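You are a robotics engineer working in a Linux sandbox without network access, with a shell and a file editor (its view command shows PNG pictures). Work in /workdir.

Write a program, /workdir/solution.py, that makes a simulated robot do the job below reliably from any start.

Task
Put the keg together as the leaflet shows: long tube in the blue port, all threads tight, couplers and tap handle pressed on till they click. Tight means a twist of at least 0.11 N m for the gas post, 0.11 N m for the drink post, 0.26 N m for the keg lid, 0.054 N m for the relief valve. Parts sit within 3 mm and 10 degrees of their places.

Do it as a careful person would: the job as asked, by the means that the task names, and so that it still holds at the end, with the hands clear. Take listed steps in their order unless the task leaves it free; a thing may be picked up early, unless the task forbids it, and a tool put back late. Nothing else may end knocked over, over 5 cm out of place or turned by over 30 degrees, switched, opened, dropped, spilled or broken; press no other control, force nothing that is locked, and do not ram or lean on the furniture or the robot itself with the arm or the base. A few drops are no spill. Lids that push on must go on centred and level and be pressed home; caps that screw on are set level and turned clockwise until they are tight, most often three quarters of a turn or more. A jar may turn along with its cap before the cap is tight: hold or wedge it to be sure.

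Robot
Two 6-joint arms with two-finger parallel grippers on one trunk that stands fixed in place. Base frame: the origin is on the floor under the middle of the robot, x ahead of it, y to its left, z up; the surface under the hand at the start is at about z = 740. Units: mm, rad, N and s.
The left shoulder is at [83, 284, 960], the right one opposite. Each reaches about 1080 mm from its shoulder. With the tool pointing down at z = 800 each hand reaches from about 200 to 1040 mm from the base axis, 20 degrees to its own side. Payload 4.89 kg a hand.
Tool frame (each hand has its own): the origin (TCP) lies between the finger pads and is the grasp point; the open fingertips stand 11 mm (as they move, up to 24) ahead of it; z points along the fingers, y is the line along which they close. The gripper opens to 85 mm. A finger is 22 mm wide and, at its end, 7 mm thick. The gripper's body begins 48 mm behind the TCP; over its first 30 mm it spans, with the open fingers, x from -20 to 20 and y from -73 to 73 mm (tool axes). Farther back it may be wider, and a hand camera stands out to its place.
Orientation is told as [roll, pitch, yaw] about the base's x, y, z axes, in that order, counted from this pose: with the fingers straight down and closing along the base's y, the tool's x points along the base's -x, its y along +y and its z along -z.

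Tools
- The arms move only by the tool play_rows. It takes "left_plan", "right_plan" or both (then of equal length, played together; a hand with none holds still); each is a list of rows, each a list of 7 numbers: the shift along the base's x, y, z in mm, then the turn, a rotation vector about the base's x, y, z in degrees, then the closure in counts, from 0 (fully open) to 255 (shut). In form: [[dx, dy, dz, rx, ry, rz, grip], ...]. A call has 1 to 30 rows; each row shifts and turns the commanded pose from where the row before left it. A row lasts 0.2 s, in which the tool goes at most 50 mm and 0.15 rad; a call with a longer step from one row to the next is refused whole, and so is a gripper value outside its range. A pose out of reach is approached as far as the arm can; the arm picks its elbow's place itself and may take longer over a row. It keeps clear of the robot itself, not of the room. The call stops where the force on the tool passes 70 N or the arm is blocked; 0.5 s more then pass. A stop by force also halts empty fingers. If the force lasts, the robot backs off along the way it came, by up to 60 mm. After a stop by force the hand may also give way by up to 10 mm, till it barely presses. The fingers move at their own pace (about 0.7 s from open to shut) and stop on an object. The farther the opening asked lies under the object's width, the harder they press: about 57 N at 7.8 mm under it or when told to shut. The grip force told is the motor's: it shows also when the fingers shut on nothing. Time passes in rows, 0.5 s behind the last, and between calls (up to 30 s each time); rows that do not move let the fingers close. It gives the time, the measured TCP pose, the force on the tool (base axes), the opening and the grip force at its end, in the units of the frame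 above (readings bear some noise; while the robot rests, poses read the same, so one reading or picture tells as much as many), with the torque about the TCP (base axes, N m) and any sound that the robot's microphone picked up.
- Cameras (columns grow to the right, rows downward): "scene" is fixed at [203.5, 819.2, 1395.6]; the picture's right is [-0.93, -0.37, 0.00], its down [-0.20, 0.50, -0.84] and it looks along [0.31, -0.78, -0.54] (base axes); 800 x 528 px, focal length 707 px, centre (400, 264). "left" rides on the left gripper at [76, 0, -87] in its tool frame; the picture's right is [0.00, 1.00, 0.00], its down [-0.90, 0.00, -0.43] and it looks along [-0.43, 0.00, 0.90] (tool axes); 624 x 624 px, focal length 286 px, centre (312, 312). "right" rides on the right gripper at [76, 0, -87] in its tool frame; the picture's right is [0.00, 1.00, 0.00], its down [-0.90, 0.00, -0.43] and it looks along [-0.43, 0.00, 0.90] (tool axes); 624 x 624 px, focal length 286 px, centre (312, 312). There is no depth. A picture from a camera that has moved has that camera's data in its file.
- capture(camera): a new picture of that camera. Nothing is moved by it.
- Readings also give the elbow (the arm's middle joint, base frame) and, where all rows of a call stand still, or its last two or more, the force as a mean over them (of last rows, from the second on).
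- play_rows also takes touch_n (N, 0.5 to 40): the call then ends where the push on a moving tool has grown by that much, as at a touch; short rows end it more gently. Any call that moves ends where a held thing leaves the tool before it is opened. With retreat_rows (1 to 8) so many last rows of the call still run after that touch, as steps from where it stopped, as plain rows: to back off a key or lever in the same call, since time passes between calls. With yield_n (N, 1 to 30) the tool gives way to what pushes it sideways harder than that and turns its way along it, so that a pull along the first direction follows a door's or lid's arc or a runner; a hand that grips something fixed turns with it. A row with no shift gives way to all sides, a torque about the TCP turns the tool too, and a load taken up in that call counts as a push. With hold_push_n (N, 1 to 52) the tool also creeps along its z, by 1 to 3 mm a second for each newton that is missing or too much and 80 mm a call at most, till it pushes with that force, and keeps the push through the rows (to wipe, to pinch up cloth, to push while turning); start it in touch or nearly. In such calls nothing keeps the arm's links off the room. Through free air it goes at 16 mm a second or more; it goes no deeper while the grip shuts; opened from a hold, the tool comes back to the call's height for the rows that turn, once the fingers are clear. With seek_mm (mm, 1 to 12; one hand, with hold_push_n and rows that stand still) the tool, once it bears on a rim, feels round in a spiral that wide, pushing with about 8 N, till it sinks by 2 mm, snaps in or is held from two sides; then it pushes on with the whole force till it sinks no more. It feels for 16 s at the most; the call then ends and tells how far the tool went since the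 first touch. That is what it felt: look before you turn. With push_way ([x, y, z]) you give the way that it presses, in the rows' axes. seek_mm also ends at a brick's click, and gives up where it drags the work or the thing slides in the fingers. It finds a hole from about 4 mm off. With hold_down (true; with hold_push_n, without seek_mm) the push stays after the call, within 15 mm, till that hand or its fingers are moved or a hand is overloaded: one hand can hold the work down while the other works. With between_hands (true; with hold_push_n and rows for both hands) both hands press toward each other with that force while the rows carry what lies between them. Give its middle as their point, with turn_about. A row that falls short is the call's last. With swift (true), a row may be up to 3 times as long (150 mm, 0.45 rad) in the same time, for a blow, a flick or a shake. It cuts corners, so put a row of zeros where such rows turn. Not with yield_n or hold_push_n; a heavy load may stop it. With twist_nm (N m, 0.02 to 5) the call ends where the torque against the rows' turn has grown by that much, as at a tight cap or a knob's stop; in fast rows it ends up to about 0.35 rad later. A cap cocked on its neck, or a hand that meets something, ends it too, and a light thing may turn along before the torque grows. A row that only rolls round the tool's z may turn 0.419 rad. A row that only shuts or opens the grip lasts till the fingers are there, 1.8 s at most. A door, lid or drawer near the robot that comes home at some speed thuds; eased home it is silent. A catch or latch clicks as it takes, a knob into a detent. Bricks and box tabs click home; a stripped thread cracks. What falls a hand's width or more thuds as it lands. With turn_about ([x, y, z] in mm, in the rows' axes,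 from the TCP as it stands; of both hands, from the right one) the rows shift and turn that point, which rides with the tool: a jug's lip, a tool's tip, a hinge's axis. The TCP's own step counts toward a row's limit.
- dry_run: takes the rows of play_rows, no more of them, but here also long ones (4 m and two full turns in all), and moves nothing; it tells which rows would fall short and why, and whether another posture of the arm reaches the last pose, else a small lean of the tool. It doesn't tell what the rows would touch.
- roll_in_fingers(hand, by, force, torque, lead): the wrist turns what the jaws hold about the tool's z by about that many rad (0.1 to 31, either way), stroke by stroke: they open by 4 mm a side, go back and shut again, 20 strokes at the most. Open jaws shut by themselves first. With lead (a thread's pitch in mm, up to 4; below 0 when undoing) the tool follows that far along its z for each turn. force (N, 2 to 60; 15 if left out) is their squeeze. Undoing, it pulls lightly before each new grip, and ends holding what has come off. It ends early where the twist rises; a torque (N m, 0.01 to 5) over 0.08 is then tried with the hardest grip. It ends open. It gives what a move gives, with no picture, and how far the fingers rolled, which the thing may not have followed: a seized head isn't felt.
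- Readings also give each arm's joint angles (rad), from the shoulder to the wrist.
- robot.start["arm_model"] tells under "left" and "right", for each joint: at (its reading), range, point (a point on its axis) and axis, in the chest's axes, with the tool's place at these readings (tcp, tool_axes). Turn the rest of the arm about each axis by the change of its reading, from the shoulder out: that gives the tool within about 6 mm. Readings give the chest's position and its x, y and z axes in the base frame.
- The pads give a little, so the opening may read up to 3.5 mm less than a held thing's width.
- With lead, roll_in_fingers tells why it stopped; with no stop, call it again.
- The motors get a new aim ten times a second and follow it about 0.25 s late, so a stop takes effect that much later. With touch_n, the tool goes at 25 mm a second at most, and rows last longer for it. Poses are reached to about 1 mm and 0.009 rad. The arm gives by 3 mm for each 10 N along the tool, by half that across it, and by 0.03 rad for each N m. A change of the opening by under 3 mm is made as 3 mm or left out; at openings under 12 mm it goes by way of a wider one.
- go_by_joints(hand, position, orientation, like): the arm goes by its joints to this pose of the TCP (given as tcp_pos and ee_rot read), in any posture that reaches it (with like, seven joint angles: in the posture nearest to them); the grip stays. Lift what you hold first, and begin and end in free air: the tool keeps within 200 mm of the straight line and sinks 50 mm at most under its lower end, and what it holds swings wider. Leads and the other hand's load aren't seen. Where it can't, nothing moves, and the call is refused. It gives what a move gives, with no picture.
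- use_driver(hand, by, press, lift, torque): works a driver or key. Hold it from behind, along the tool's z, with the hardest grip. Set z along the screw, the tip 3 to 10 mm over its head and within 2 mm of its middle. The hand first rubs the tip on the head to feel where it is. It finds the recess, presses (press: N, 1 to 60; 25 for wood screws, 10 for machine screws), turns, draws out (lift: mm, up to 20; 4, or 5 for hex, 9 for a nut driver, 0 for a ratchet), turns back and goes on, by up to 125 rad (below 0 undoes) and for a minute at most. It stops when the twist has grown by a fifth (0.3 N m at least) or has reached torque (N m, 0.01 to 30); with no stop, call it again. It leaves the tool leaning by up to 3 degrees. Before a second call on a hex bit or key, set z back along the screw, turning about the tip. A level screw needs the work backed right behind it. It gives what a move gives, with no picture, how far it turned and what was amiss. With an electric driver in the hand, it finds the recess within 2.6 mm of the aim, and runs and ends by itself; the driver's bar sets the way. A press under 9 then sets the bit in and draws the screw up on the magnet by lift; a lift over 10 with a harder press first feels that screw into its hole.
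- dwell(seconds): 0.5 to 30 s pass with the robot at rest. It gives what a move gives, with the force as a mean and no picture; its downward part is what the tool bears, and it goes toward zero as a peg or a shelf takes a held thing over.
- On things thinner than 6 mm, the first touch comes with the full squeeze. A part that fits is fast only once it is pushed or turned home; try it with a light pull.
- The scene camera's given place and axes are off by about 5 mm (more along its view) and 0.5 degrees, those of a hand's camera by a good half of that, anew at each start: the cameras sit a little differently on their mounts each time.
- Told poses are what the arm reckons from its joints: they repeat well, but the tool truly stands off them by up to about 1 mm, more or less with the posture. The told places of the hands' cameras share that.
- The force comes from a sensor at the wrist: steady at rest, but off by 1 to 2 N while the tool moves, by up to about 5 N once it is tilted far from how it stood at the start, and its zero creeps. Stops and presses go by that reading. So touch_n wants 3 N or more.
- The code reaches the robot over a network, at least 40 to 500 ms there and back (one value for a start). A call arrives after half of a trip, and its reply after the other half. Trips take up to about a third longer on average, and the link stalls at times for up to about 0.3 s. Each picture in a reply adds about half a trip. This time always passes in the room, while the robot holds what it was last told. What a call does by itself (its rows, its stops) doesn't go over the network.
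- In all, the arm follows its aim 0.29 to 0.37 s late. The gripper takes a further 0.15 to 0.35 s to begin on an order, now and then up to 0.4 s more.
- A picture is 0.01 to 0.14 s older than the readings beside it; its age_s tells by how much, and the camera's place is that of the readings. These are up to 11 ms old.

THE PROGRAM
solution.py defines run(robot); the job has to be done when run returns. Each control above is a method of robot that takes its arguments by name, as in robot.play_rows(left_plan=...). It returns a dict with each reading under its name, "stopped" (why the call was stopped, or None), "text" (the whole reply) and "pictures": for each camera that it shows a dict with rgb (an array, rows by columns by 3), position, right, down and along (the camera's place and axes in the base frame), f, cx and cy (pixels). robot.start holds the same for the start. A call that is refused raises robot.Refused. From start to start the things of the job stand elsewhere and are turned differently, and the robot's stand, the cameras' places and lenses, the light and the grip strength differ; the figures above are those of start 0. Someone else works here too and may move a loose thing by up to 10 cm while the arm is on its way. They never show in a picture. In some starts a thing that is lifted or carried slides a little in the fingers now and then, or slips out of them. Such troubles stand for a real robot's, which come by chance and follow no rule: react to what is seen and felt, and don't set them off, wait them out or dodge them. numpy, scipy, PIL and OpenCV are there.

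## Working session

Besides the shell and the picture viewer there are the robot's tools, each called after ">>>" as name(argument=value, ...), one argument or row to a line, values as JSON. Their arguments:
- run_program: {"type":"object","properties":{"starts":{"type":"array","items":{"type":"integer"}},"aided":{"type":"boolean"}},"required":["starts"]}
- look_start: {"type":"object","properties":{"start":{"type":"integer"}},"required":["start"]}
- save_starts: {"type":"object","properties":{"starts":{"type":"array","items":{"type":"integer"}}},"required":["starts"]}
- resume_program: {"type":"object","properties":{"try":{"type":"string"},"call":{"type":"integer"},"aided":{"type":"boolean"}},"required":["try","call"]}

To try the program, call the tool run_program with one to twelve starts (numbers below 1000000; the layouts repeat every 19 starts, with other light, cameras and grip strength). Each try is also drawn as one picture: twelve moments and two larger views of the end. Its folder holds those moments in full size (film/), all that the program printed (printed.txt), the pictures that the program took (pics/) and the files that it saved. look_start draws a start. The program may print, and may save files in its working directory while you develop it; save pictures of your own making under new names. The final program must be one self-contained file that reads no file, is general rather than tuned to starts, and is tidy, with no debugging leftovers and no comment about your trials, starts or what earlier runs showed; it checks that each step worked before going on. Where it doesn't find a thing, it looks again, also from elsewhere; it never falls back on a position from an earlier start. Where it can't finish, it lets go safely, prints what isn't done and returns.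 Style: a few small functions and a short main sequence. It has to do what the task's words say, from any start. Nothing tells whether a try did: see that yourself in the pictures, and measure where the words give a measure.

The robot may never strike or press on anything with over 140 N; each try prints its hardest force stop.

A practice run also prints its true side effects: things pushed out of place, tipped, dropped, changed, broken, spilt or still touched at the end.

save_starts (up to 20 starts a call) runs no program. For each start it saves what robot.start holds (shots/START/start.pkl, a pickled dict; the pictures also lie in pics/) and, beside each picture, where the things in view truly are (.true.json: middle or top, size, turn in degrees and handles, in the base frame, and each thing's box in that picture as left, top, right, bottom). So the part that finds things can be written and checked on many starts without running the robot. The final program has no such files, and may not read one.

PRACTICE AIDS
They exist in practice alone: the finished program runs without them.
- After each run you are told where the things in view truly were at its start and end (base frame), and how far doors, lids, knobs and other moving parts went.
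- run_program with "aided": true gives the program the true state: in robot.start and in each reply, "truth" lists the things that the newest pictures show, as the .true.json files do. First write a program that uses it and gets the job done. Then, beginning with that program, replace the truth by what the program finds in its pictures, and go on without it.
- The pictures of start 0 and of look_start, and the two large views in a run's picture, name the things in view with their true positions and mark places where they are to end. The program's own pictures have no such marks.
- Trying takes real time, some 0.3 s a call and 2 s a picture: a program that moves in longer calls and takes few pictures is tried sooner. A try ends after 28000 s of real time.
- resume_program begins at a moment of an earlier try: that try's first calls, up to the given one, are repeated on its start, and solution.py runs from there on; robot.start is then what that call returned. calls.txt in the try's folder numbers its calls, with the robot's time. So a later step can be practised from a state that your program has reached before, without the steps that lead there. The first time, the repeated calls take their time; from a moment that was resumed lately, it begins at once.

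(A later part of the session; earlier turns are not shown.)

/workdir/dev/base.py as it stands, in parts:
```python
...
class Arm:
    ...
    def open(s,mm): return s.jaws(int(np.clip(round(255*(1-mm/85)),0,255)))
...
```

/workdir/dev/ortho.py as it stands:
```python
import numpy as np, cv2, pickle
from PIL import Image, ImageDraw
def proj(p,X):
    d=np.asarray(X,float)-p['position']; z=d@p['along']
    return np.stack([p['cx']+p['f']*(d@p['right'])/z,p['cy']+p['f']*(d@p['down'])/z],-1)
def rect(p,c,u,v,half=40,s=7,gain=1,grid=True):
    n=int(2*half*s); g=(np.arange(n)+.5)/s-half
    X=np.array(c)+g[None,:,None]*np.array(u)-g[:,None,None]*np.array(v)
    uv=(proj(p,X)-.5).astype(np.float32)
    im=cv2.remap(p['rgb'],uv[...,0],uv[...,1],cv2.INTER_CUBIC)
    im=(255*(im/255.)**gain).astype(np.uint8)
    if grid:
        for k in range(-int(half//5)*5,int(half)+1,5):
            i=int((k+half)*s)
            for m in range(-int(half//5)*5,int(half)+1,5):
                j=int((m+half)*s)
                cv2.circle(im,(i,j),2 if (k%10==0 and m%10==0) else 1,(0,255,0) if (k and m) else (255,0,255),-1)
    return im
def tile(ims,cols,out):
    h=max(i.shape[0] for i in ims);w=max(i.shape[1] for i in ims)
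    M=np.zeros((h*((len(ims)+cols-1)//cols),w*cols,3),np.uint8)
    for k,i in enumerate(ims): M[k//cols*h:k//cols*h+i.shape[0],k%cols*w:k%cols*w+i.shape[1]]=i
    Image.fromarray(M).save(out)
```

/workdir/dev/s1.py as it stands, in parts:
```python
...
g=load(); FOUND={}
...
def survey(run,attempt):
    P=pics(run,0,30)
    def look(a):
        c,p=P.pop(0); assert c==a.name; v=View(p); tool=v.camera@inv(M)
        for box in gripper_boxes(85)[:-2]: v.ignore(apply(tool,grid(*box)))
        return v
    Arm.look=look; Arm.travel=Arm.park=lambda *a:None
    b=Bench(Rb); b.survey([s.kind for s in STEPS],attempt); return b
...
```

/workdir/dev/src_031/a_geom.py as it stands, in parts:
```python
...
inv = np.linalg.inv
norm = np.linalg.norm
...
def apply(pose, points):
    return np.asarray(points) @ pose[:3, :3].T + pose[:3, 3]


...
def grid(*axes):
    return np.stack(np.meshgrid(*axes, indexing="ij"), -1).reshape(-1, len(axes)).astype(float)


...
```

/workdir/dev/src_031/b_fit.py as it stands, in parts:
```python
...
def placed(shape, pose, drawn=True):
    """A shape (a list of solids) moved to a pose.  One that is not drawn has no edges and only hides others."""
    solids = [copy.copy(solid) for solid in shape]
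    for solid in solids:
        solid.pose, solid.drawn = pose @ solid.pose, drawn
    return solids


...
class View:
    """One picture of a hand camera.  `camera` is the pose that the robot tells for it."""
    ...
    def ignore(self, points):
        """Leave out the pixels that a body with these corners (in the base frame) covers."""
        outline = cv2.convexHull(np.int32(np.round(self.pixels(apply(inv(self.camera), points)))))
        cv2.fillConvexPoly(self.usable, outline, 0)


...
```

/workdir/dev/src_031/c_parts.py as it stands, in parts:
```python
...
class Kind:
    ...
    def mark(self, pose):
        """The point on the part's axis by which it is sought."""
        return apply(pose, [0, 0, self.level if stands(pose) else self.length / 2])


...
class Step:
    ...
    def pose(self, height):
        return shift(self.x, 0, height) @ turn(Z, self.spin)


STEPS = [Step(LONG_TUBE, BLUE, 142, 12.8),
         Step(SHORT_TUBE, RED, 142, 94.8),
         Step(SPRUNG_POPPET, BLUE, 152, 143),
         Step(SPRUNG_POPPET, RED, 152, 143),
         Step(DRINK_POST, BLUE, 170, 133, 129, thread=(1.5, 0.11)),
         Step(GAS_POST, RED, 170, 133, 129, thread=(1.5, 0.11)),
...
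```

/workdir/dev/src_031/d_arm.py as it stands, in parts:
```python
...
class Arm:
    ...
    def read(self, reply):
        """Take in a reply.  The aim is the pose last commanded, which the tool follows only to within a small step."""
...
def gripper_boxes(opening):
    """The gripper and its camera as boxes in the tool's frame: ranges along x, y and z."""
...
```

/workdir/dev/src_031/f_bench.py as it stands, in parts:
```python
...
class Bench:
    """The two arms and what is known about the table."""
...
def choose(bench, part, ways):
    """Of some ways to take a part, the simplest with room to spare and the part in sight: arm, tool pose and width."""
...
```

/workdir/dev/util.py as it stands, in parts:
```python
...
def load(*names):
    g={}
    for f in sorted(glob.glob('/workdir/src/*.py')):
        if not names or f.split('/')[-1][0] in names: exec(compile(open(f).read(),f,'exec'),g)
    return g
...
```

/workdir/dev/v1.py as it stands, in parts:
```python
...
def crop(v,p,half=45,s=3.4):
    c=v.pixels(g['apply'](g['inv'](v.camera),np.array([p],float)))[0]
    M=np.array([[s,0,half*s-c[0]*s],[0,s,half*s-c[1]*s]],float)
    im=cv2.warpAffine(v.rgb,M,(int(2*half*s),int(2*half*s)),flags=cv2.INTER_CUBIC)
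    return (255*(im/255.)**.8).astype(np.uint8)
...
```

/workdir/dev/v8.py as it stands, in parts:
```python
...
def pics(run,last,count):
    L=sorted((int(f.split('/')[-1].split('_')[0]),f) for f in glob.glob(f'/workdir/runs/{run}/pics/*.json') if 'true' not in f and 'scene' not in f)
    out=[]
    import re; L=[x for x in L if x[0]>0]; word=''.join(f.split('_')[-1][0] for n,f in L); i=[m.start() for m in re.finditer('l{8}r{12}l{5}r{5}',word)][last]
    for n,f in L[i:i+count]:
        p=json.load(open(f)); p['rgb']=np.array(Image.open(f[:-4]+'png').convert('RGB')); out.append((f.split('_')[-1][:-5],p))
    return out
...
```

>>> run_program(
  starts=[95,96,97,98],
)

```text
start 95: the program ran to its end; ended at 2125 s after 1177 calls; force stops 0; side effects: none; picture: runs/032_start95/film.png
truly, at the start (base frame, mm): small keg middle [465.0, -10.0, 813.0], turned -91.0 degrees; short gas tube middle [553.0, -145.0, 769.0], turned -102.0 degrees; long dip tube middle [533.0, 144.0, 813.0], turned -90.0 degrees; sprung poppet middle [496.0, 195.0, 753.0], turned -81.0 degrees; neck gasket middle [631.0, 125.0, 745.0], turned 166.0 degrees; gas post middle [284.0, 204.0, 751.0], turned -68.0 degrees; gas coupler middle [605.0, -243.0, 753.0], turned 17.0 degrees; drink post middle [614.0, 227.0, 751.0], turned 78.0 degrees; tap coupler middle [321.0, -13.0, 750.0], turned -40.0 degrees; keg lid middle [615.0, -141.0, 755.0], turned 115.0 degrees; relief valve middle [621.0, 27.0, 750.0], turned 78.0 degrees; tap handle middle [368.0, -185.0, 750.0], turned 147.0 degrees; end panel middle [500.0, -336.0, 844.0], turned -90.0 degrees; end panel middle [500.0, -372.0, 844.0], turned -90.0 degrees; enamel tray middle [510.0, 455.0, 750.0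], turned -90.0 degrees; side slat middle [440.0, -408.0, 771.0], turned 0.0 degrees
truly, at the end (base frame, mm): small keg middle [465.0, -11.0, 813.0], turned -91.0 degrees; gas post middle [467.0, 51.0, 890.0], turned 100.0 degrees; gas coupler middle [474.0, 51.0, 918.0], turned -92.0 degrees; drink post middle [464.0, -73.0, 890.0], turned 98.0 degrees; tap coupler middle [446.0, -73.0, 924.0], turned -91.0 degrees; keg lid middle [465.0, -11.0, 889.0], turned 109.0 degrees; relief valve middle [465.0, -11.0, 908.0], turned 80.0 degrees; tap handle middle [464.0, -73.0, 967.0], turned -114.0 degrees; small flask middle [330.0, 595.0, 781.0], turned -90.0 degrees; flask funnel middle [330.0, 510.0, 768.0], turned -90.0 degrees; end panel middle [500.0, -372.0, 844.0], turned -90.0 degrees; side slat middle [440.0, -444.0, 771.0], turned 0.0 degrees; carrier base middle [445.0, -605.0, 746.0], turned -90.0 degrees; carrying handle middle [326.0, -605.0, 761.0], turned 0.0 degrees; side slat middle [440.0, -408.0, 771.0], turned 0.0 degrees; end panel middle [500.0, -336.0, 844.0], turned -90.0 degrees
Trouble: the left arm was stopped: stopped in row 2 (left hand): the held thing left the tool; the commanded pose is now the measured one
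The keg is put together.

start 96: the program ran to its end; ended at 2401 s after 1081 calls; force stops 0; side effects: none; picture: runs/032_start96/film.png
truly, at the start (base frame, mm): small keg middle [364.0, -51.0, 813.0], turned -177.0 degrees; short gas tube middle [200.0, -58.0, 769.0], turned 83.0 degrees; sprung poppet middle [339.0, 225.0, 753.0], turned -45.0 degrees; long dip tube middle [513.0, 162.0, 813.0], turned -72.0 degrees; neck gasket middle [549.0, -268.0, 745.0], turned 34.0 degrees; gas post middle [230.0, 196.0, 751.0], turned -68.0 degrees; gas coupler middle [559.0, 19.0, 753.0], turned 99.0 degrees; drink post middle [262.0, 96.0, 751.0], turned -161.0 degrees; tap coupler middle [404.0, -263.0, 750.0], turned -83.0 degrees; keg lid middle [547.0, -179.0, 755.0], turned -79.0 degrees; relief valve middle [549.0, -75.0, 750.0], turned -58.0 degrees; tap handle middle [235.0, -200.0, 750.0], turned 172.0 degrees; end panel middle [450.0, -386.0, 844.0], turned -90.0 degrees; end panel middle [450.0, -422.0, 844.0], turned -90.0 degrees; keg leaflet middle [732.0, -126.0, 873.0], turned -87.0 degrees; side slat middle [390.0, -458.0, 771.0], turned 0.0 degrees
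truly, at the end (base frame, mm): small keg middle [364.0, -52.0, 813.0], turned -177.0 degrees; gas post middle [425.0, -49.0, 890.0], turned 96.0 degrees; gas coupler middle [426.0, -56.0, 918.0], turned -178.0 degrees; drink post middle [302.0, -55.0, 890.0], turned 98.0 degrees; tap coupler middle [301.0, -37.0, 924.0], turned -177.0 degrees; keg lid middle [364.0, -52.0, 889.0], turned -87.0 degrees; relief valve middle [364.0, -52.0, 908.0], turned -94.0 degrees; tap handle middle [302.0, -55.0, 967.0], turned -114.0 degrees; end panel middle [450.0, -422.0, 844.0], turned -90.0 degrees; end panel middle [450.0, -386.0, 844.0], turned -90.0 degrees; side slat middle [390.0, -494.0, 771.0], turned 0.0 degrees; side slat middle [390.0, -458.0, 771.0], turned 0.0 degrees; handle knob middle [500.0, -595.0, 750.0], turned -90.0 degrees; small flask middle [280.0, 545.0, 781.0], turned -90.0 degrees; carrier base middle [395.0, -655.0, 746.0], turned -90.0 degrees; short divider middle [328.0, -422.0, 771.0], turned -90.0 degrees
The keg is put together.

start 97: the program ran to its end; ended at 2095 s after 990 calls; force stops 0; side effects: none; picture: runs/032_start97/film.png
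truly, at the start (base frame, mm): small keg middle [506.0, -83.0, 813.0], turned -88.0 degrees; short gas tube middle [628.0, -113.0, 769.0], turned 50.0 degrees; sprung poppet middle [605.0, 53.0, 753.0], turned 152.0 degrees; long dip tube middle [515.0, 63.0, 813.0], turned -94.0 degrees; sprung poppet middle [315.0, 88.0, 753.0], turned -4.0 degrees; neck gasket middle [374.0, -48.0, 745.0], turned 95.0 degrees; gas post middle [341.0, 180.0, 751.0], turned 162.0 degrees; gas coupler middle [570.0, -261.0, 753.0], turned -41.0 degrees; drink post middle [520.0, 141.0, 751.0], turned 122.0 degrees; tap coupler middle [303.0, -55.0, 750.0], turned -101.0 degrees; keg lid middle [451.0, -258.0, 755.0], turned 65.0 degrees; relief valve middle [481.0, -335.0, 750.0], turned -148.0 degrees; tap handle middle [335.0, -196.0, 750.0], turned 175.0 degrees; end panel middle [550.0, -386.0, 844.0], turned -90.0 degrees; end panel middle [550.0, -422.0, 844.0], turned -90.0 degrees; side slat middle [490.0, -458.0, 771.0], turned 0.0 degrees
truly, at the end (base frame, mm): small keg middle [506.0, -83.0, 813.0], turned -88.0 degrees; gas post middle [504.0, -21.0, 890.0], turned 89.0 degrees; gas coupler middle [512.0, -21.0, 918.0], turned -88.0 degrees; drink post middle [508.0, -145.0, 890.0], turned 83.0 degrees; tap coupler middle [490.0, -146.0, 924.0], turned -89.0 degrees; keg lid middle [506.0, -83.0, 889.0], turned 60.0 degrees; relief valve middle [506.0, -83.0, 908.0], turned 107.0 degrees; tap handle middle [508.0, -145.0, 967.0], turned -66.0 degrees; end panel middle [550.0, -422.0, 844.0], turned -90.0 degrees; side slat middle [490.0, -494.0, 771.0], turned 0.0 degrees; flask funnel middle [380.0, 460.0, 768.0], turned -90.0 degrees; side slat middle [490.0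, -458.0, 771.0], turned 0.0 degrees; end panel middle [550.0, -386.0, 844.0], turned -90.0 degrees; short divider middle [428.0, -422.0, 771.0], turned -90.0 degrees; carrying handle middle [376.0, -655.0, 761.0], turned 0.0 degrees; handle rest middle [375.0, -655.0, 749.0], turned -90.0 degrees
The keg is put together.

start 98: the program ran to its end; ended at 2125 s after 993 calls; force stops 0; side effects: none; picture: runs/032_start98/film.png
truly, at the start (base frame, mm): small keg middle [504.0, -28.0, 813.0], turned -86.0 degrees; short gas tube middle [501.0, 222.0, 769.0], turned 2.0 degrees; sprung poppet middle [298.0, -97.0, 753.0], turned 166.0 degrees; long dip tube middle [566.0, 113.0, 813.0], turned -100.0 degrees; sprung poppet middle [387.0, 29.0, 753.0], turned -55.0 degrees; neck gasket middle [643.0, 19.0, 745.0], turned -177.0 degrees; gas post middle [361.0, 200.0, 751.0], turned -117.0 degrees; gas coupler middle [549.0, -250.0, 753.0], turned -116.0 degrees; drink post middle [676.0, 145.0, 751.0], turned -104.0 degrees; tap coupler middle [683.0, -69.0, 750.0], turned 56.0 degrees; keg lid middle [415.0, -197.0, 755.0], turned -151.0 degrees; relief valve middle [370.0, -13.0, 750.0], turned 48.0 degrees; tap handle middle [686.0, -274.0, 750.0], turned 108.0 degrees; end panel middle [550.0, -386.0, 844.0], turned -90.0 degrees; end panel middle [550.0, -422.0, 844.0], turned -90.0 degrees; tube rack middle [494.0, 125.0, 757.0], turned -100.0 degrees
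truly, at the end (base frame, mm): small keg middle [507.0, -29.0, 813.0], turned -85.0 degrees; gas post middle [501.0, 33.0, 890.0], turned 98.0 degrees; gas coupler middle [509.0, 34.0, 918.0], turned -85.0 degrees; drink post middle [512.0, -90.0, 890.0], turned 100.0 degrees; tap coupler middle [494.0, -92.0, 924.0], turned -86.0 degrees; keg lid middle [507.0, -29.0, 889.0], turned -153.0 degrees; relief valve middle [507.0, -29.0, 908.0], turned -104.0 degrees; tap handle middle [512.0, -90.0, 967.0], turned -85.0 degrees; end panel middle [550.0, -422.0, 844.0], turned -90.0 degrees; side slat middle [490.0, -494.0, 771.0], turned 0.0 degrees; flask funnel middle [380.0, 460.0, 768.0], turned -90.0 degrees; side slat middle [490.0, -458.0, 771.0], turned 0.0 degrees; end panel middle [550.0, -386.0, 844.0], turned -90.0 degrees; short divider middle [428.0, -422.0, 771.0], turned -90.0 degrees; carrying handle middle [376.0, -655.0, 761.0], turned 0.0 degrees; handle rest middle [375.0, -655.0, 749.0], turned -90.0 degrees
The keg is put together.
```

```bash
cd /workdir; sed -n '380,392p' runs/032_start95/calls.txt | cut -c1-220; ls runs/032_start95/pics | wc -l; ls runs/032_start95/pics | tail -8; cat dev/mont.py
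```

```text
380 584.0 s capture
381 585.6 s play_rows
382 586.9 s play_rows
383 587.8 s play_rows
384 590.0 s play_rows
385 590.9 s play_rows
386 591.8 s play_rows
387 595.5 s play_rows
388 596.7 s play_rows
389 596.8 s capture
390 598.9 s play_rows
391 599.8 s play_rows
392 600.6 s play_rows
404
973_right.json
973_right.png
978_left.json
978_left.png
981_left.json
981_left.png
996_left.json
996_left.png
import sys,glob
from PIL import Image, ImageDraw
# usage: mont out cols scale rot files...
out,cols,sc,rot=sys.argv[1],int(sys.argv[2]),float(sys.argv[3]),int(sys.argv[4])
fs=sys.argv[5:]
ims=[]
for f in fs:
    crop=None
    if ':' in f:
        f,c=f.split(':'); crop=tuple(int(x) for x in c.split(','))
    im=Image.open(f).convert('RGB')
    if crop: im=im.crop(crop)
    im=im.rotate(rot,expand=True); im=im.resize((int(im.width*sc),int(im.height*sc)),Image.LANCZOS)
    ImageDraw.Draw(im).text((3,3),f.split('/')[-1],fill=(255,0,255)); ims.append(im)
w=max(i.width for i in ims);h=max(i.height for i in ims)
M=Image.new('RGB',(w*cols,h*((len(ims)+cols-1)//cols)))
for k,i in enumerate(ims): M.paste(i,(k%cols*w,k//cols*h))
M.save(out)
```

View /workdir/runs/032_start96/film.png

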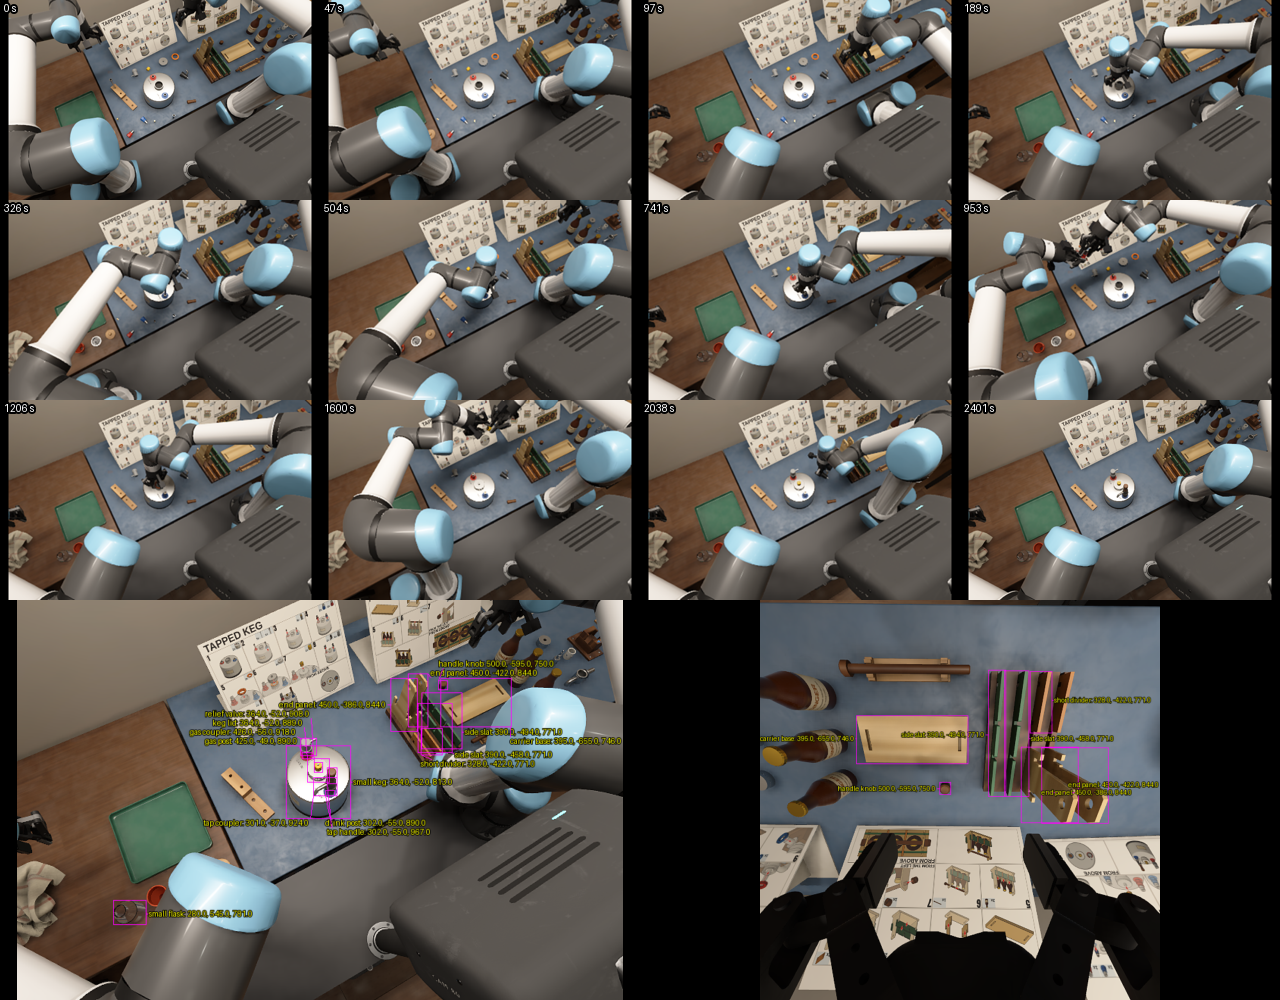

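>>> run_program(
  starts=[99,101,102,103],
)

```text
start 99: the program ran to its end; ended at 3695 s after 1780 calls; force stops 0; side effects: none; picture: runs/033_start99/film.png
truly, at the start (base frame, mm): small keg middle [493.0, 67.0, 813.0], turned 85.0 degrees; short gas tube middle [636.0, 60.0, 769.0], turned -139.0 degrees; sprung poppet middle [525.0, 283.0, 753.0], turned -78.0 degrees; long dip tube middle [533.0, 200.0, 813.0], turned -94.0 degrees; sprung poppet middle [763.0, 117.0, 753.0], turned -72.0 degrees; neck gasket middle [414.0, -88.0, 745.0], turned 175.0 degrees; gas post middle [709.0, 138.0, 751.0], turned -158.0 degrees; gas coupler middle [540.0, -234.0, 753.0], turned -139.0 degrees; drink post middle [650.0, 295.0, 751.0], turned 149.0 degrees; tap coupler middle [425.0, -176.0, 750.0], turned -169.0 degrees; keg lid middle [621.0, -112.0, 755.0], turned 33.0 degrees; relief valve middle [611.0, -192.0, 750.0], turned 96.0 degrees; tap handle middle [521.0, -125.0, 750.0], turned -27.0 degrees; end panel middle [600.0, -286.0, 844.0], turned -90.0 degrees; end panel middle [600.0, -322.0, 844.0], turned -90.0 degrees; tube rack middle [460.0, 204.0, 757.0], turned -94.0 degrees
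truly, at the end (base frame, mm): small keg middle [493.0, 67.0, 813.0], turned 85.0 degrees; sprung poppet middle [499.0, 128.0, 897.0], turned -78.0 degrees; long dip tube middle [499.0, 128.0, 822.0], turned -94.0 degrees; sprung poppet middle [488.0, 5.0, 897.0], turned -72.0 degrees; neck gasket middle [562.0, -239.0, 759.0], turned 101.0 degrees; gas post middle [487.0, 5.0, 890.0], turned 99.0 degrees; gas coupler middle [540.0, -234.0, 753.0], turned -139.0 degrees; drink post middle [499.0, 128.0, 890.0], turned 85.0 degrees; tap coupler middle [425.0, -176.0, 750.0], turned -169.0 degrees; keg lid middle [621.0, -112.0, 755.0], turned 33.0 degrees; relief valve middle [611.0, -192.0, 750.0], turned 96.0 degrees; tap handle middle [521.0, -125.0, 750.0], turned -27.0 degrees; carrying handle middle [426.0, -555.0, 761.0], turned 0.0 degrees; handle rest middle [425.0, -555.0, 749.0], turned -90.0 degrees; small sieve middle [430.0, 477.0, 748.0], turned -90.0 degrees; carrier base middle [545.0, -555.0, 746.0], turned -90.0 degrees
Trouble: the right arm was stopped: stopped in row 7 (right hand): the held thing left the tool; the commanded pose is now the measured one
Trouble: the gasket does not sit in its place
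Trouble: the gasket does not sit in its place
Trouble: the gasket does not sit in its place
Trouble: the gasket does not sit in its place
Trouble: the gasket does not sit in its place
Trouble: the gasket is not home
Trouble: the gasket does not sit in its place
Trouble: the gasket does not sit in its place
Trouble: the gasket does not sit in its place
Trouble: the gasket does not sit in its place
Trouble: the gasket does not sit in its place
Not done: gasket, lid, relief valve, gas coupler, tap coupler, tap handle

start 101: the program ran to its end; ended at 2048 s after 1042 calls; force stops 0; side effects: none; picture: runs/033_start101/film.png
truly, at the start (base frame, mm): small keg middle [536.0, -117.0, 813.0], turned -83.0 degrees; short gas tube middle [376.0, -19.0, 769.0], turned -131.0 degrees; sprung poppet middle [560.0, 100.0, 753.0], turned -5.0 degrees; long dip tube middle [618.0, 33.0, 813.0], turned -97.0 degrees; sprung poppet middle [409.0, -154.0, 753.0], turned 9.0 degrees; neck gasket middle [631.0, -263.0, 745.0], turned 100.0 degrees; gas post middle [519.0, 152.0, 751.0], turned 162.0 degrees; gas coupler middle [363.0, -292.0, 753.0], turned -126.0 degrees; drink post middle [399.0, 110.0, 751.0], turned 120.0 degrees; tap coupler middle [585.0, -357.0, 750.0], turned -22.0 degrees; keg lid middle [467.0, -263.0, 755.0], turned -84.0 degrees; relief valve middle [678.0, 60.0, 750.0], turned -173.0 degrees; tap handle middle [729.0, -54.0, 750.0], turned 167.0 degrees; end panel middle [600.0, -436.0, 844.0], turned -90.0 degrees; end panel middle [600.0, -472.0, 844.0], turned -90.0 degrees; side slat middle [540.0, -508.0, 771.0], turned 0.0 degrees
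truly, at the end (base frame, mm): small keg middle [536.0, -117.0, 813.0], turned -83.0 degrees; gas post middle [528.0, -56.0, 890.0], turned 98.0 degrees; gas coupler middle [536.0, -55.0, 918.0], turned -83.0 degrees; drink post middle [544.0, -179.0, 890.0], turned 99.0 degrees; tap coupler middle [527.0, -181.0, 924.0], turned -83.0 degrees; keg lid middle [536.0, -117.0, 889.0], turned -119.0 degrees; relief valve middle [536.0, -117.0, 908.0], turned 89.0 degrees; tap handle middle [544.0, -179.0, 967.0], turned -116.0 degrees; end panel middle [600.0, -472.0, 844.0], turned -90.0 degrees; short divider middle [478.0, -472.0, 771.0], turned -90.0 degrees; side slat middle [540.0, -544.0, 771.0], turned 0.0 degrees; side slat middle [540.0, -508.0, 771.0], turned 0.0 degrees; end panel middle [600.0, -436.0, 844.0], turned -90.0 degrees; short divider middle [478.0, -436.0, 771.0], turned -90.0 degrees; flask funnel middle [430.0, 410.0, 768.0], turned -90.0 degrees; carrying handle middle [426.0, -705.0, 761.0], turned 0.0 degrees
The keg is put together.

start 102: the program ran to its end; ended at 2051 s after 1096 calls; force stops 0; side effects: none; picture: runs/033_start102/film.png
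truly, at the start (base frame, mm): small keg middle [504.0, 20.0, 813.0], turned -89.0 degrees; short gas tube middle [359.0, 8.0, 769.0], turned 96.0 degrees; sprung poppet middle [371.0, 120.0, 753.0], turned 141.0 degrees; long dip tube middle [566.0, 212.0, 813.0], turned -70.0 degrees; sprung poppet middle [495.0, -106.0, 753.0], turned -45.0 degrees; neck gasket middle [563.0, -186.0, 745.0], turned -175.0 degrees; gas post middle [657.0, 152.0, 751.0], turned -77.0 degrees; gas coupler middle [341.0, -261.0, 753.0], turned 32.0 degrees; drink post middle [680.0, 14.0, 751.0], turned 140.0 degrees; tap coupler middle [387.0, -152.0, 750.0], turned -163.0 degrees; keg lid middle [702.0, -63.0, 755.0], turned -115.0 degrees; relief valve middle [315.0, -179.0, 750.0], turned -24.0 degrees; tap handle middle [319.0, 151.0, 750.0], turned 174.0 degrees; end panel middle [550.0, -336.0, 844.0], turned -90.0 degrees; enamel tray middle [560.0, 455.0, 750.0], turned -90.0 degrees; end panel middle [550.0, -372.0, 844.0], turned -90.0 degrees
truly, at the end (base frame, mm): small keg middle [504.0, 20.0, 813.0], turned -89.0 degrees; gas post middle [503.0, 82.0, 890.0], turned 95.0 degrees; gas coupler middle [511.0, 82.0, 918.0], turned -89.0 degrees; drink post middle [505.0, -42.0, 890.0], turned 98.0 degrees; tap coupler middle [487.0, -42.0, 924.0], turned -89.0 degrees; keg lid middle [504.0, 20.0, 889.0], turned -120.0 degrees; relief valve middle [504.0, 20.0, 908.0], turned -89.0 degrees; tap handle middle [505.0, -42.0, 967.0], turned 112.0 degrees; small flask middle [380.0, 595.0, 781.0], turned -90.0 degrees; flask funnel middle [380.0, 510.0, 768.0], turned -90.0 degrees; carrying handle middle [376.0, -605.0, 761.0], turned 0.0 degrees; side slat middle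 [490.0, -444.0, 771.0], turned 0.0 degrees; handle rest middle [375.0, -605.0, 749.0], turned -90.0 degrees; end panel middle [550.0, -372.0, 844.0], turned -90.0 degrees; carrier base middle [495.0, -605.0, 746.0], turned -90.0 degrees; side slat middle [490.0, -408.0, 771.0], turned 0.0 degrees
Trouble: the lid is not where it was seen
The keg is put together.

start 103: the program ran to its end; ended at 2189 s after 1025 calls; force stops 0; side effects: none; picture: runs/033_start103/film.png
truly, at the start (base frame, mm): small keg middle [417.0, -15.0, 813.0], turned -82.0 degrees; short gas tube middle [544.0, 92.0, 769.0], turned -18.0 degrees; sprung poppet middle [328.0, 232.0, 753.0], turned 74.0 degrees; long dip tube middle [481.0, 130.0, 813.0], turned -92.0 degrees; sprung poppet middle [284.0, 8.0, 753.0], turned 8.0 degrees; neck gasket middle [435.0, -188.0, 745.0], turned 101.0 degrees; gas post middle [261.0, 240.0, 751.0], turned 34.0 degrees; gas coupler middle [344.0, -192.0, 753.0], turned -26.0 degrees; drink post middle [473.0, 217.0, 751.0], turned 85.0 degrees; tap coupler middle [238.0, -70.0, 750.0], turned -50.0 degrees; keg lid middle [237.0, 117.0, 755.0], turned 153.0 degrees; relief valve middle [262.0, -142.0, 750.0], turned 104.0 degrees; tap handle middle [248.0, 17.0, 750.0], turned 171.0 degrees; end panel middle [450.0, -336.0, 844.0], turned -90.0 degrees; keg leaflet middle [740.0, -13.0, 873.0], turned -96.0 degrees; end panel middle [450.0, -372.0, 844.0], turned -90.0 degrees
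truly, at the end (base frame, mm): small keg middle [417.0, -16.0, 813.0], turned -82.0 degrees; gas post middle [408.0, 46.0, 890.0], turned 99.0 degrees; gas coupler middle [415.0, 47.0, 918.0], turned -82.0 degrees; drink post middle [426.0, -77.0, 890.0], turned 99.0 degrees; tap coupler middle [408.0, -80.0, 924.0], turned -82.0 degrees; keg lid middle [417.0, -16.0, 889.0], turned 143.0 degrees; relief valve middle [417.0, -16.0, 908.0], turned -89.0 degrees; tap handle middle [426.0, -77.0, 967.0], turned 115.0 degrees; end panel middle [450.0, -372.0, 844.0], turned -90.0 degrees; side slat middle [390.0, -444.0, 771.0], turned 0.0 degrees; carrier base middle [395.0, -605.0, 746.0], turned -90.0 degrees; handle knob middle [500.0, -545.0, 750.0], turned -90.0 degrees; end panel middle [450.0, -336.0, 844.0], turned -90.0 degrees; side slat middle [390.0, -408.0, 771.0], turned 0.0 degrees; enamel tray middle [460.0, 455.0, 750.0], turned -90.0 degrees; carrying handle middle [276.0, -605.0, 761.0], turned 0.0 degrees
The keg is put together.
```

```bash
cd /workdir; cat > dev/seeat.py <<'E'
# crops of the pictures that look best on a point: seeat.py run x y z from_pic to_pic [n] [half]
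from util import *
from PIL import Image, ImageDraw
run=sys.argv[1]; p=np.array(list(map(float,sys.argv[2:5]))); a,b=int(sys.argv[5]),int(sys.argv[6]); N=int(sys.argv[7]) if len(sys.argv)>7 else 8
H=float(sys.argv[8]) if len(sys.argv)>8 else 70
L=[]
for f in glob.glob(f'/workdir/runs/{run}/pics/*.json'):
    n=int(f.split('/')[-1].split('_')[0])
    if 'true' in f or 'scene' in f or not a<=n<=b: continue
    c=json.load(open(f)); d=p-c['position']; z=d@c['along']
    if z<30: continue
    u,v=c['cx']+c['f']*(d@c['right'])/z,c['cy']+c['f']*(d@c['down'])/z
    if 40<u<584 and 40<v<380: L.append((np.linalg.norm(d),n,f,u,v,c['f']*H/z))
L=sorted(sorted(L)[:N],key=lambda x:x[1]); M=Image.new('RGB',(320*4,320*((len(L)+3)//4)))
for k,(d,n,f,u,v,h) in enumerate(L):
    im=Image.open(f[:-4]+'png').convert('RGB').crop((u-h,v-h,u+h,v+h)).resize((320,320),Image.BICUBIC)
    ImageDraw.Draw(im).text((3,3),f.split('/')[-1],fill=(255,0,255)); M.paste(im,(k%4*320,k//4*320))
M.save('/tmp/see.jpg',quality=88)
E
dev/py seeat.py 033_start99 562 -239 755 520 800; ls runs/033_start99/pics | grep png | tr '\n' ' ' | sed 's/_left.png/l/g; s/_right.png/r/g' | tr ' ' '\n' | sort -n | tr '\n' ' ' | cut -c1-1500
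```

```text
000_scene.png 000l 000r 011l 013l 016l 020l 026l 029l 037l 041l 047r 050r 053r 056r 058r 061r 063r 065r 072r 074r 076r 082r 094l 098l 101l 103l 106l 115r 117r 120r 122r 130r 144l 147l 149l 151l 164l 167r 168l 171r 172l 185l 187l 200l 202l 205l 207l 215l 221r 222l 224r 225l 238l 242l 253l 255l 257l 260l 269l 277l 285l 287l 298l 300l 302l 304l 313l 319l 327l 334l 347l 349l 351l 353l 363l 368r 370r 387r 395r 404r 406r 445r 447r 464l 466l 468l 470l 480l 486r 488r 502r 511r 519r 521r 543r 547r 560r 562r 564r 566r 573l 575l 579l 582l 584l 590l 593l 595l 600r 603r 607r 609r 611r 613r 620r 623r 626r 628r 630r 632r 637l 639l 641l 646l 652l 662r 666r 668r 670r 672r 681l 683l 691l 696l 698l 700l 703l 708l 710l 712l 722r 724r 726r 728r 731r 733r 740r 743r 745r 750r 752r 754r 762l 765l 768l 770l 772l 782r 784r 786r 788r 790r 799l 801l 811l 814l 816l 823l 825l 827l 834l 836l 842r 845r 847r 850r 853r 857r 859r 861r 864r 868r 871r 873r 879l 881l 883l 885l 887l 899r 903r 907r 909r 911r 917l 919l 931l 935l 938l 941l 943l 948l 951l 953l 962r 965r 968r 970r 974r 978r 980r 982r 985r 987r 989r 991r 997l 999l 1001l 1007l 1009l 1018r 1020r 1022r 1024r 1026r 1037l 1039l 1046l 1050l 1052l 1054l 1056l 1060l 1062l 1064l 1071r 1074r 1078r 1080r 1083r 1088r 1091r 1096r 1101r 1104r 1106r 1108r 1113l 1115l 1117l 1119l 1121l 1129r 1131r 1133r 1135r 1137r 1147l 1149l 1158l 1161l 1163l 1166l 1168l 1175l 1178l 1180l 1185r 1187r 1189r 1192r 1195r 1202r 1204r 1206r 1209r 1212r 1214r 1217r 1223l 1225l 1228l 1230l 
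```

View /tmp/see.jpg

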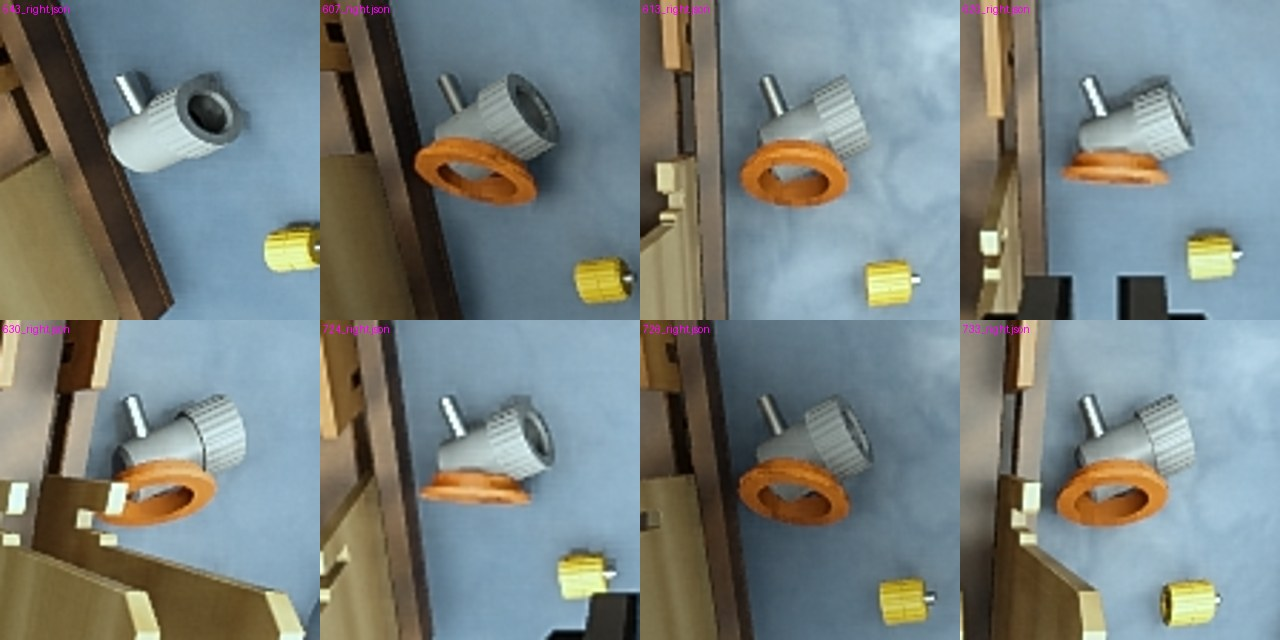

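```bash
cd /workdir; cat dev/z_drop.py; cat > /tmp/q.py <<'E'
import pickle,subprocess,glob
from PIL import Image
cases=[('027_start11','long dip tube'),('027_start10','long dip tube'),('027_start9','gas post'),('028_start13','gas post'),('028_start14','sprung poppet'),('028_start12','relief valve'),('028_start15','long dip tube')]
M=Image.new('RGB',(1280,320*4))
for i,(r,n) in enumerate(cases):
    P,T,S=pickle.load(open(f'/workdir/runs/{r}/data.pkl','rb')); t=min(T[n],key=lambda t:t['centre'][2]); print(r,n,t['centre'],t['tilt'],t['yaw'],'keg',T['small keg'][0]['centre'])
    last=max(int(f.split('/')[-1].split('_')[0]) for f in glob.glob(f'/workdir/runs/{r}/pics/*.png'))
    subprocess.run(['/workdir/dev/py','seeat.py',r,*map(str,t['centre']),str(last-250),str(last),'2','110'])
    try: M.paste(Image.open('/tmp/see.jpg').crop((0,0,640,320)),(i%2*640,i//2*320))
    except Exception as e: print(e)
M.save('/tmp/m.jpg',quality=85)
E
python3 /tmp/q.py; grep trouble runs/028_start15/log.txt runs/027_start10/log.txt | cut -c1-140 | uniq -c -f2 | head
```

```text
ATTEMPTS=10
import os
_pick=pick_up; RNG=np.random.default_rng(int.from_bytes(os.urandom(4),'little')); TODROP=[STEPS[i] for i in RNG.choice(12,5,replace=False)]
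_bring=bring; CUR=[None]
def bring(bench,step):
    CUR[0]=step
    return _bring(bench,step)
def pick_up(bench,part):
    _pick(bench,part)
    if CUR[0] not in TODROP: return
    TODROP.remove(CUR[0])
    a=part.arm; h=RNG.uniform(30,200)
    a.move(raised(a.pose,h-30)); a.jaws(a.width+5); RB[0].dwell(seconds=2); RB[0].capture(camera='scene'); PICS.pop()
    say('DROP',part.kind.name,round(h),np.round(a.pose[:2,3]),tr(part.kind,None,a.pose[:3,3]))
    raise Trouble('dropped')
027_start11 long dip tube [481.0, -33.0, 746.0] 89 -49.0 keg [443.0, 78.0, 813.0]
027_start10 long dip tube [390.0, -4.0, 746.0] 89 -177.0 keg [487.0, -36.0, 813.0]
      1 runs/028_start15/log.txt:#129 t229 trouble the left arm was stopped: stopped in row 3 (left hand): the held thing left the tool; the command
      1 runs/028_start15/log.txt:#388 t629 trouble the long tube does not go into its place
      3 runs/028_start15/log.txt:#695 t1125 trouble dropped
      1 runs/028_start15/log.txt:#1701 t3014 trouble the fingers met something at the relief valve
      2 runs/028_start15/log.txt:#1816 t3193 trouble there is no room for a hand at the relief valve
      1 runs/028_start15/log.txt:#2204 t3949 trouble dropped
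      1 runs/028_start15/log.txt:#2413 t4302 trouble the right arm was stopped: stopped in row 2 (right hand): the held thing left the tool; the com
      1 runs/027_start10/log.txt:#144 t245 trouble dropped
     21 runs/027_start10/log.txt:#261 t445 trouble there is no room for a hand at the long tubeTraceback (most recent call last):
  File "/tmp/q.py", line 6, in <module>
    P,T,S=pickle.load(open(f'/workdir/runs/{r}/data.pkl','rb')); t=min(T[n],key=lambda t:t['centre'][2]); print(r,n,t['centre'],t['tilt'],t['yaw'],'keg',T['small keg'][0]['centre'])
                      ~~~~^^^^^^^^^^^^^^^^^^^^^^^^^^^^^^^^^^^^
FileNotFoundError: [Errno 2] No such file or directory: '/workdir/runs/027_start9/data.pkl'
```

View /tmp/m.jpg

```text
The path /tmp/m.jpg does not exist. Please provide a valid path.
```

```bash
cd /workdir; grep -h DROP runs/027_start9/log.txt runs/028_start1[2-5]/log.txt | cut -c1-150; cat > /tmp/q.py <<'E'
import pickle,subprocess,glob,re,os
from PIL import Image
cases=[('027_start11','long dip tube'),('027_start10','long dip tube'),('027_start9','gas post'),('028_start13','gas post'),('028_start14','sprung poppet'),('028_start12','relief valve')]
M=Image.new('RGB',(1280,320*3))
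for i,(r,n) in enumerate(cases):
    if os.path.exists(f'/workdir/runs/{r}/data.pkl'):
        P,T,S=pickle.load(open(f'/workdir/runs/{r}/data.pkl','rb')); t=min(T[n],key=lambda t:t['centre'][2]); c=t['centre']; print(r,n,c,t['tilt'],t['yaw'],'keg',T['small keg'][0]['centre'])
    else: c=eval(re.findall(r'DROP.* T (\[.*?\])',open(f'/workdir/runs/{r}/log.txt').read())[-1]); print(r,n,c)
    last=max(int(f.split('/')[-1].split('_')[0]) for f in glob.glob(f'/workdir/runs/{r}/pics/*.png'))
    subprocess.run(['/workdir/dev/py','seeat.py',r,*map(str,c),str(last-350),str(last),'2','110'])
    try: M.paste(Image.open('/tmp/see.jpg').crop((0,0,640,320)),(i%2*640,i//2*320))
    except Exception as e: print(e)
M.save('/tmp/m.jpg',quality=85)
E
python3 /tmp/q.py
```

```text
DROP long tube 90 [547.  63. 740.] T [547.0, 63.0, 810.0] z[  0. 139.] tilt 0 yaw -110.0
DROP short tube 82 [547.  63. 740.] T [548.0, 63.0, 769.0] z[ 0. 57.] tilt 0 yaw 38.0
DROP poppet 57 [547.  63. 740.] T [551.0, 17.0, 745.0] z[-2. 11.] tilt 90 yaw 22.0
DROP poppet 144 [547.  62. 740.] T [516.0, 37.0, 745.0] z[-1. 11.] tilt 90 yaw -125.0
DROP drink post 145 [383.  76. 740.] T [455.0, 59.0, 761.0] z[ 0. 42.] tilt 0 yaw -19.0
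DROP gas post 155 [547.  62. 740.] T [443.0, 69.0, 751.0] z[-7. 30.] tilt 93 yaw 139.0
DROP poppet 56 [ 274. -169.] T [277.0, -131.0, 745.0] z[-1. 10.] tilt 90 yaw -6.0
DROP drink post 59 [313. -48.] T [328.0, -18.0, 751.0] z[-7. 30.] tilt 93 yaw 112.0
DROP gas post 145 [617.  99.] T [652.0, -61.0, 751.0] z[-7. 30.] tilt 93 yaw 145.0
DROP lid 122 [ 400. -197.] T [396.0, -181.0, 755.0] z[ 0. 30.] tilt 0 yaw 13.0
DROP poppet 107 [559.  36.] T [440.0, -3.0, 897.0] z[143. 170.] tilt 0 yaw -127.0
DROP drink post 164 [682. 115.] T [634.0, 61.0, 751.0] z[-1. 24.] tilt 93 yaw -124.0
DROP gas post 138 [575. 320.] T [625.0, 476.0, 755.0] z[-3. 34.] tilt 93 yaw -68.0
DROP poppet 90 [310.  -5.] T [314.0, -9.0, 745.0] z[ 0. 10.] tilt 90 yaw 0.0
DROP poppet 111 [437. 169.] T [450.0, 240.0, 745.0] z[-1. 10.] tilt 90 yaw 169.0
DROP drink post 150 [730.  81.] T [775.0, 259.0, 751.0] z[-7. 30.] tilt 93 yaw -18.0
DROP relief valve 127 [ 482. -206.] T [554.0, -88.0, 750.0] z[-2. 22.] tilt 90 yaw -136.0
DROP gas coupler 98 [ 386. -280.] T [377.0, -337.0, 762.0] z[ 0. 44.] tilt 0 yaw -103.0
027_start11 long dip tube [481.0, -33.0, 746.0] 89 -49.0 keg [443.0, 78.0, 813.0]
027_start10 long dip tube [390.0, -4.0, 746.0] 89 -177.0 keg [487.0, -36.0, 813.0]
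027_start9 gas post [443.0, 69.0, 751.0]
028_start13 gas post [625.0, 476.0, 755.0] 93 -68.0 keg [433.0, 59.0, 813.0]
028_start14 sprung poppet [314.0, -9.0, 745.0] 90 0.0 keg [441.0, -11.0, 813.0]
028_start12 relief valve [629.0, -9.0, 750.0] 90 3.0 keg [478.0, 25.0, 813.0]
```

View /tmp/m.jpg

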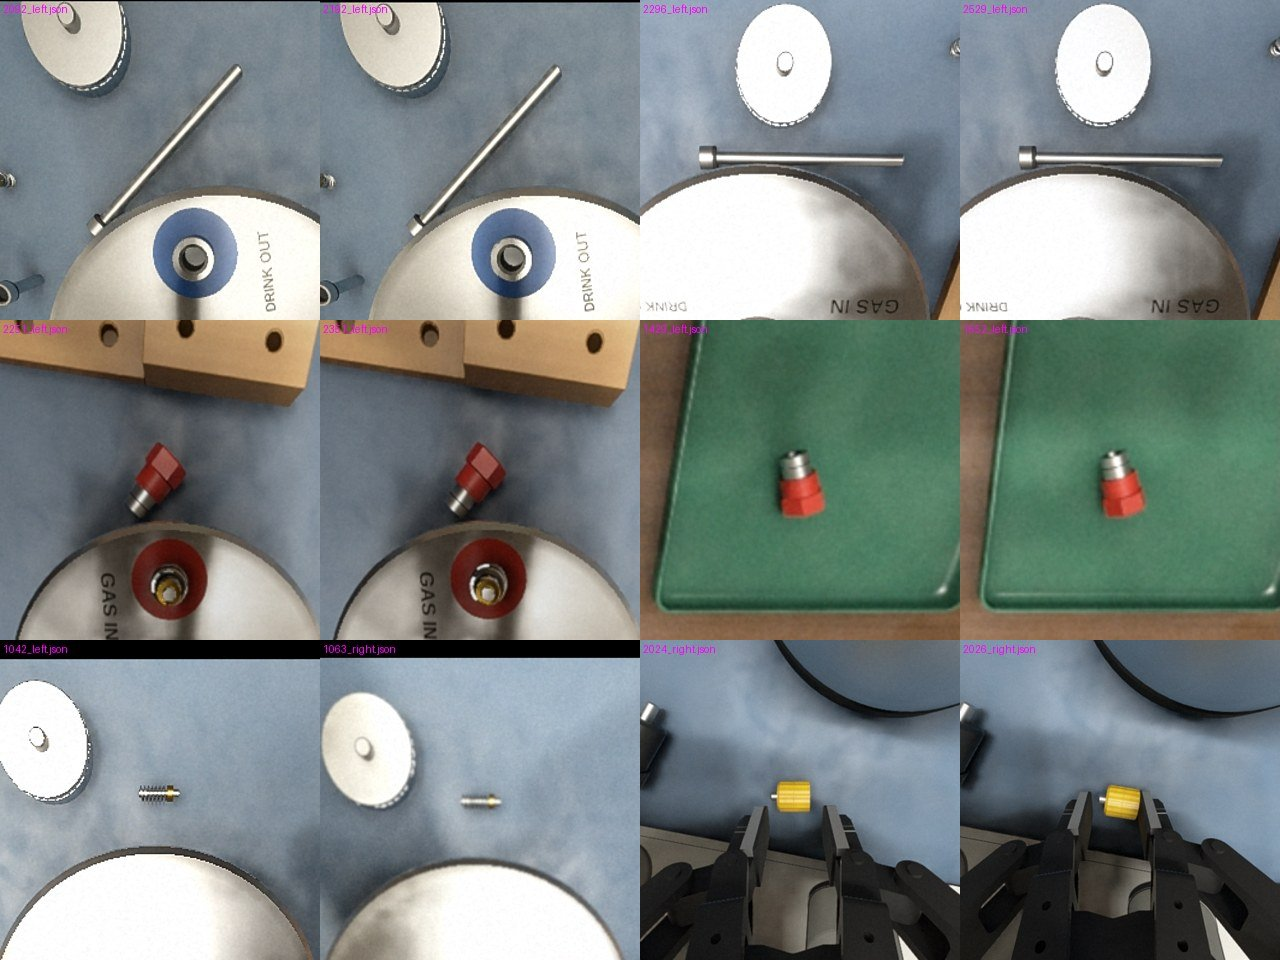

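```bash
cd /workdir; cat > dev/s5.py <<'E'
# bench of a survey -> pickle; s5.py run k first
from s1 import *
g['log']=lambda *a:None
run,k,first=sys.argv[1],int(sys.argv[2]),int(sys.argv[3]); P=pics(run,k,30)
def look(a):
    c,p=P.pop(0); assert c==a.name; v=View(p); tool=v.camera@inv(M)
    for box in gripper_boxes(85)[:-2]: v.ignore(apply(tool,grid(*box)))
    return v
Arm.look=look; Arm.travel=Arm.park=lambda *a:None; Arm.can_travel=lambda *a:True
b=Bench(Rb)
for s in STEPS[:first]: b.built+=placed(s.kind.shape,s.pose(s.home))
b.survey([s.kind for s in STEPS[first:]],int(k!=0))
pickle.dump((b.keg,b.mat,b.ground,[(p.kind.name,p.pose) for p in b.loose],first),open(f'/tmp/bench_{run}_{k}.pkl','wb'))
g['log']=lambda *a:print(a)
for p in b.loose:
    if p.kind is STEPS[first].kind and k:
        print(run,p.kind.name,p.kind.mark(p.pose).round(),p.pose[2,2].round(2),[choose(b,p,w) is not None for w in (grasps,pinches)])
E
(dev/py s5.py 027_start11 1 0; dev/py s5.py 027_start9 -1 5 ; dev/py s5.py 030_start69 0 0; dev/py s5.py 031_start73 0 0) > /tmp/a.txt 2>&1 & (dev/py s5.py 027_start10 1 0; dev/py s5.py 028_start14 2 2; dev/py s5.py 030_start70 0 0; dev/py s5.py 031_start75 0 0 ) > /tmp/b.txt 2>&1; wait; cat /tmp/a.txt /tmp/b.txt
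```

```text
('choice', 'long tube', 'pinches', 'left', np.float64(53.33152733277197), np.float64(7.999920987263408), array([32.,  0.]))
027_start11 long tube [481. -37. 746.] 0.02 [False, True]
('choice', 'gas post', 'pinches', 'left', np.float64(66.0), np.float64(46.882843430844446), array([-16.,   0.]))
027_start9 gas post [442.  68. 751.] -0.05 [False, True]
('choice', 'long tube', 'pinches', 'left', np.float64(68.85227028966736), np.float64(7.999999999995282), array([-24.,   0.]))
027_start10 long tube [389.  -5. 761.] 0.24 [False, True]
('choice', 'poppet', 'pinches', 'right', np.float64(8.0), np.float64(27.500104725237755), array([-8.,  0.]))
028_start14 poppet [315.  -9. 744.] 0.0 [False, True]
028_start14 poppet [351. 167. 744.] -0.0 [False, False]
```

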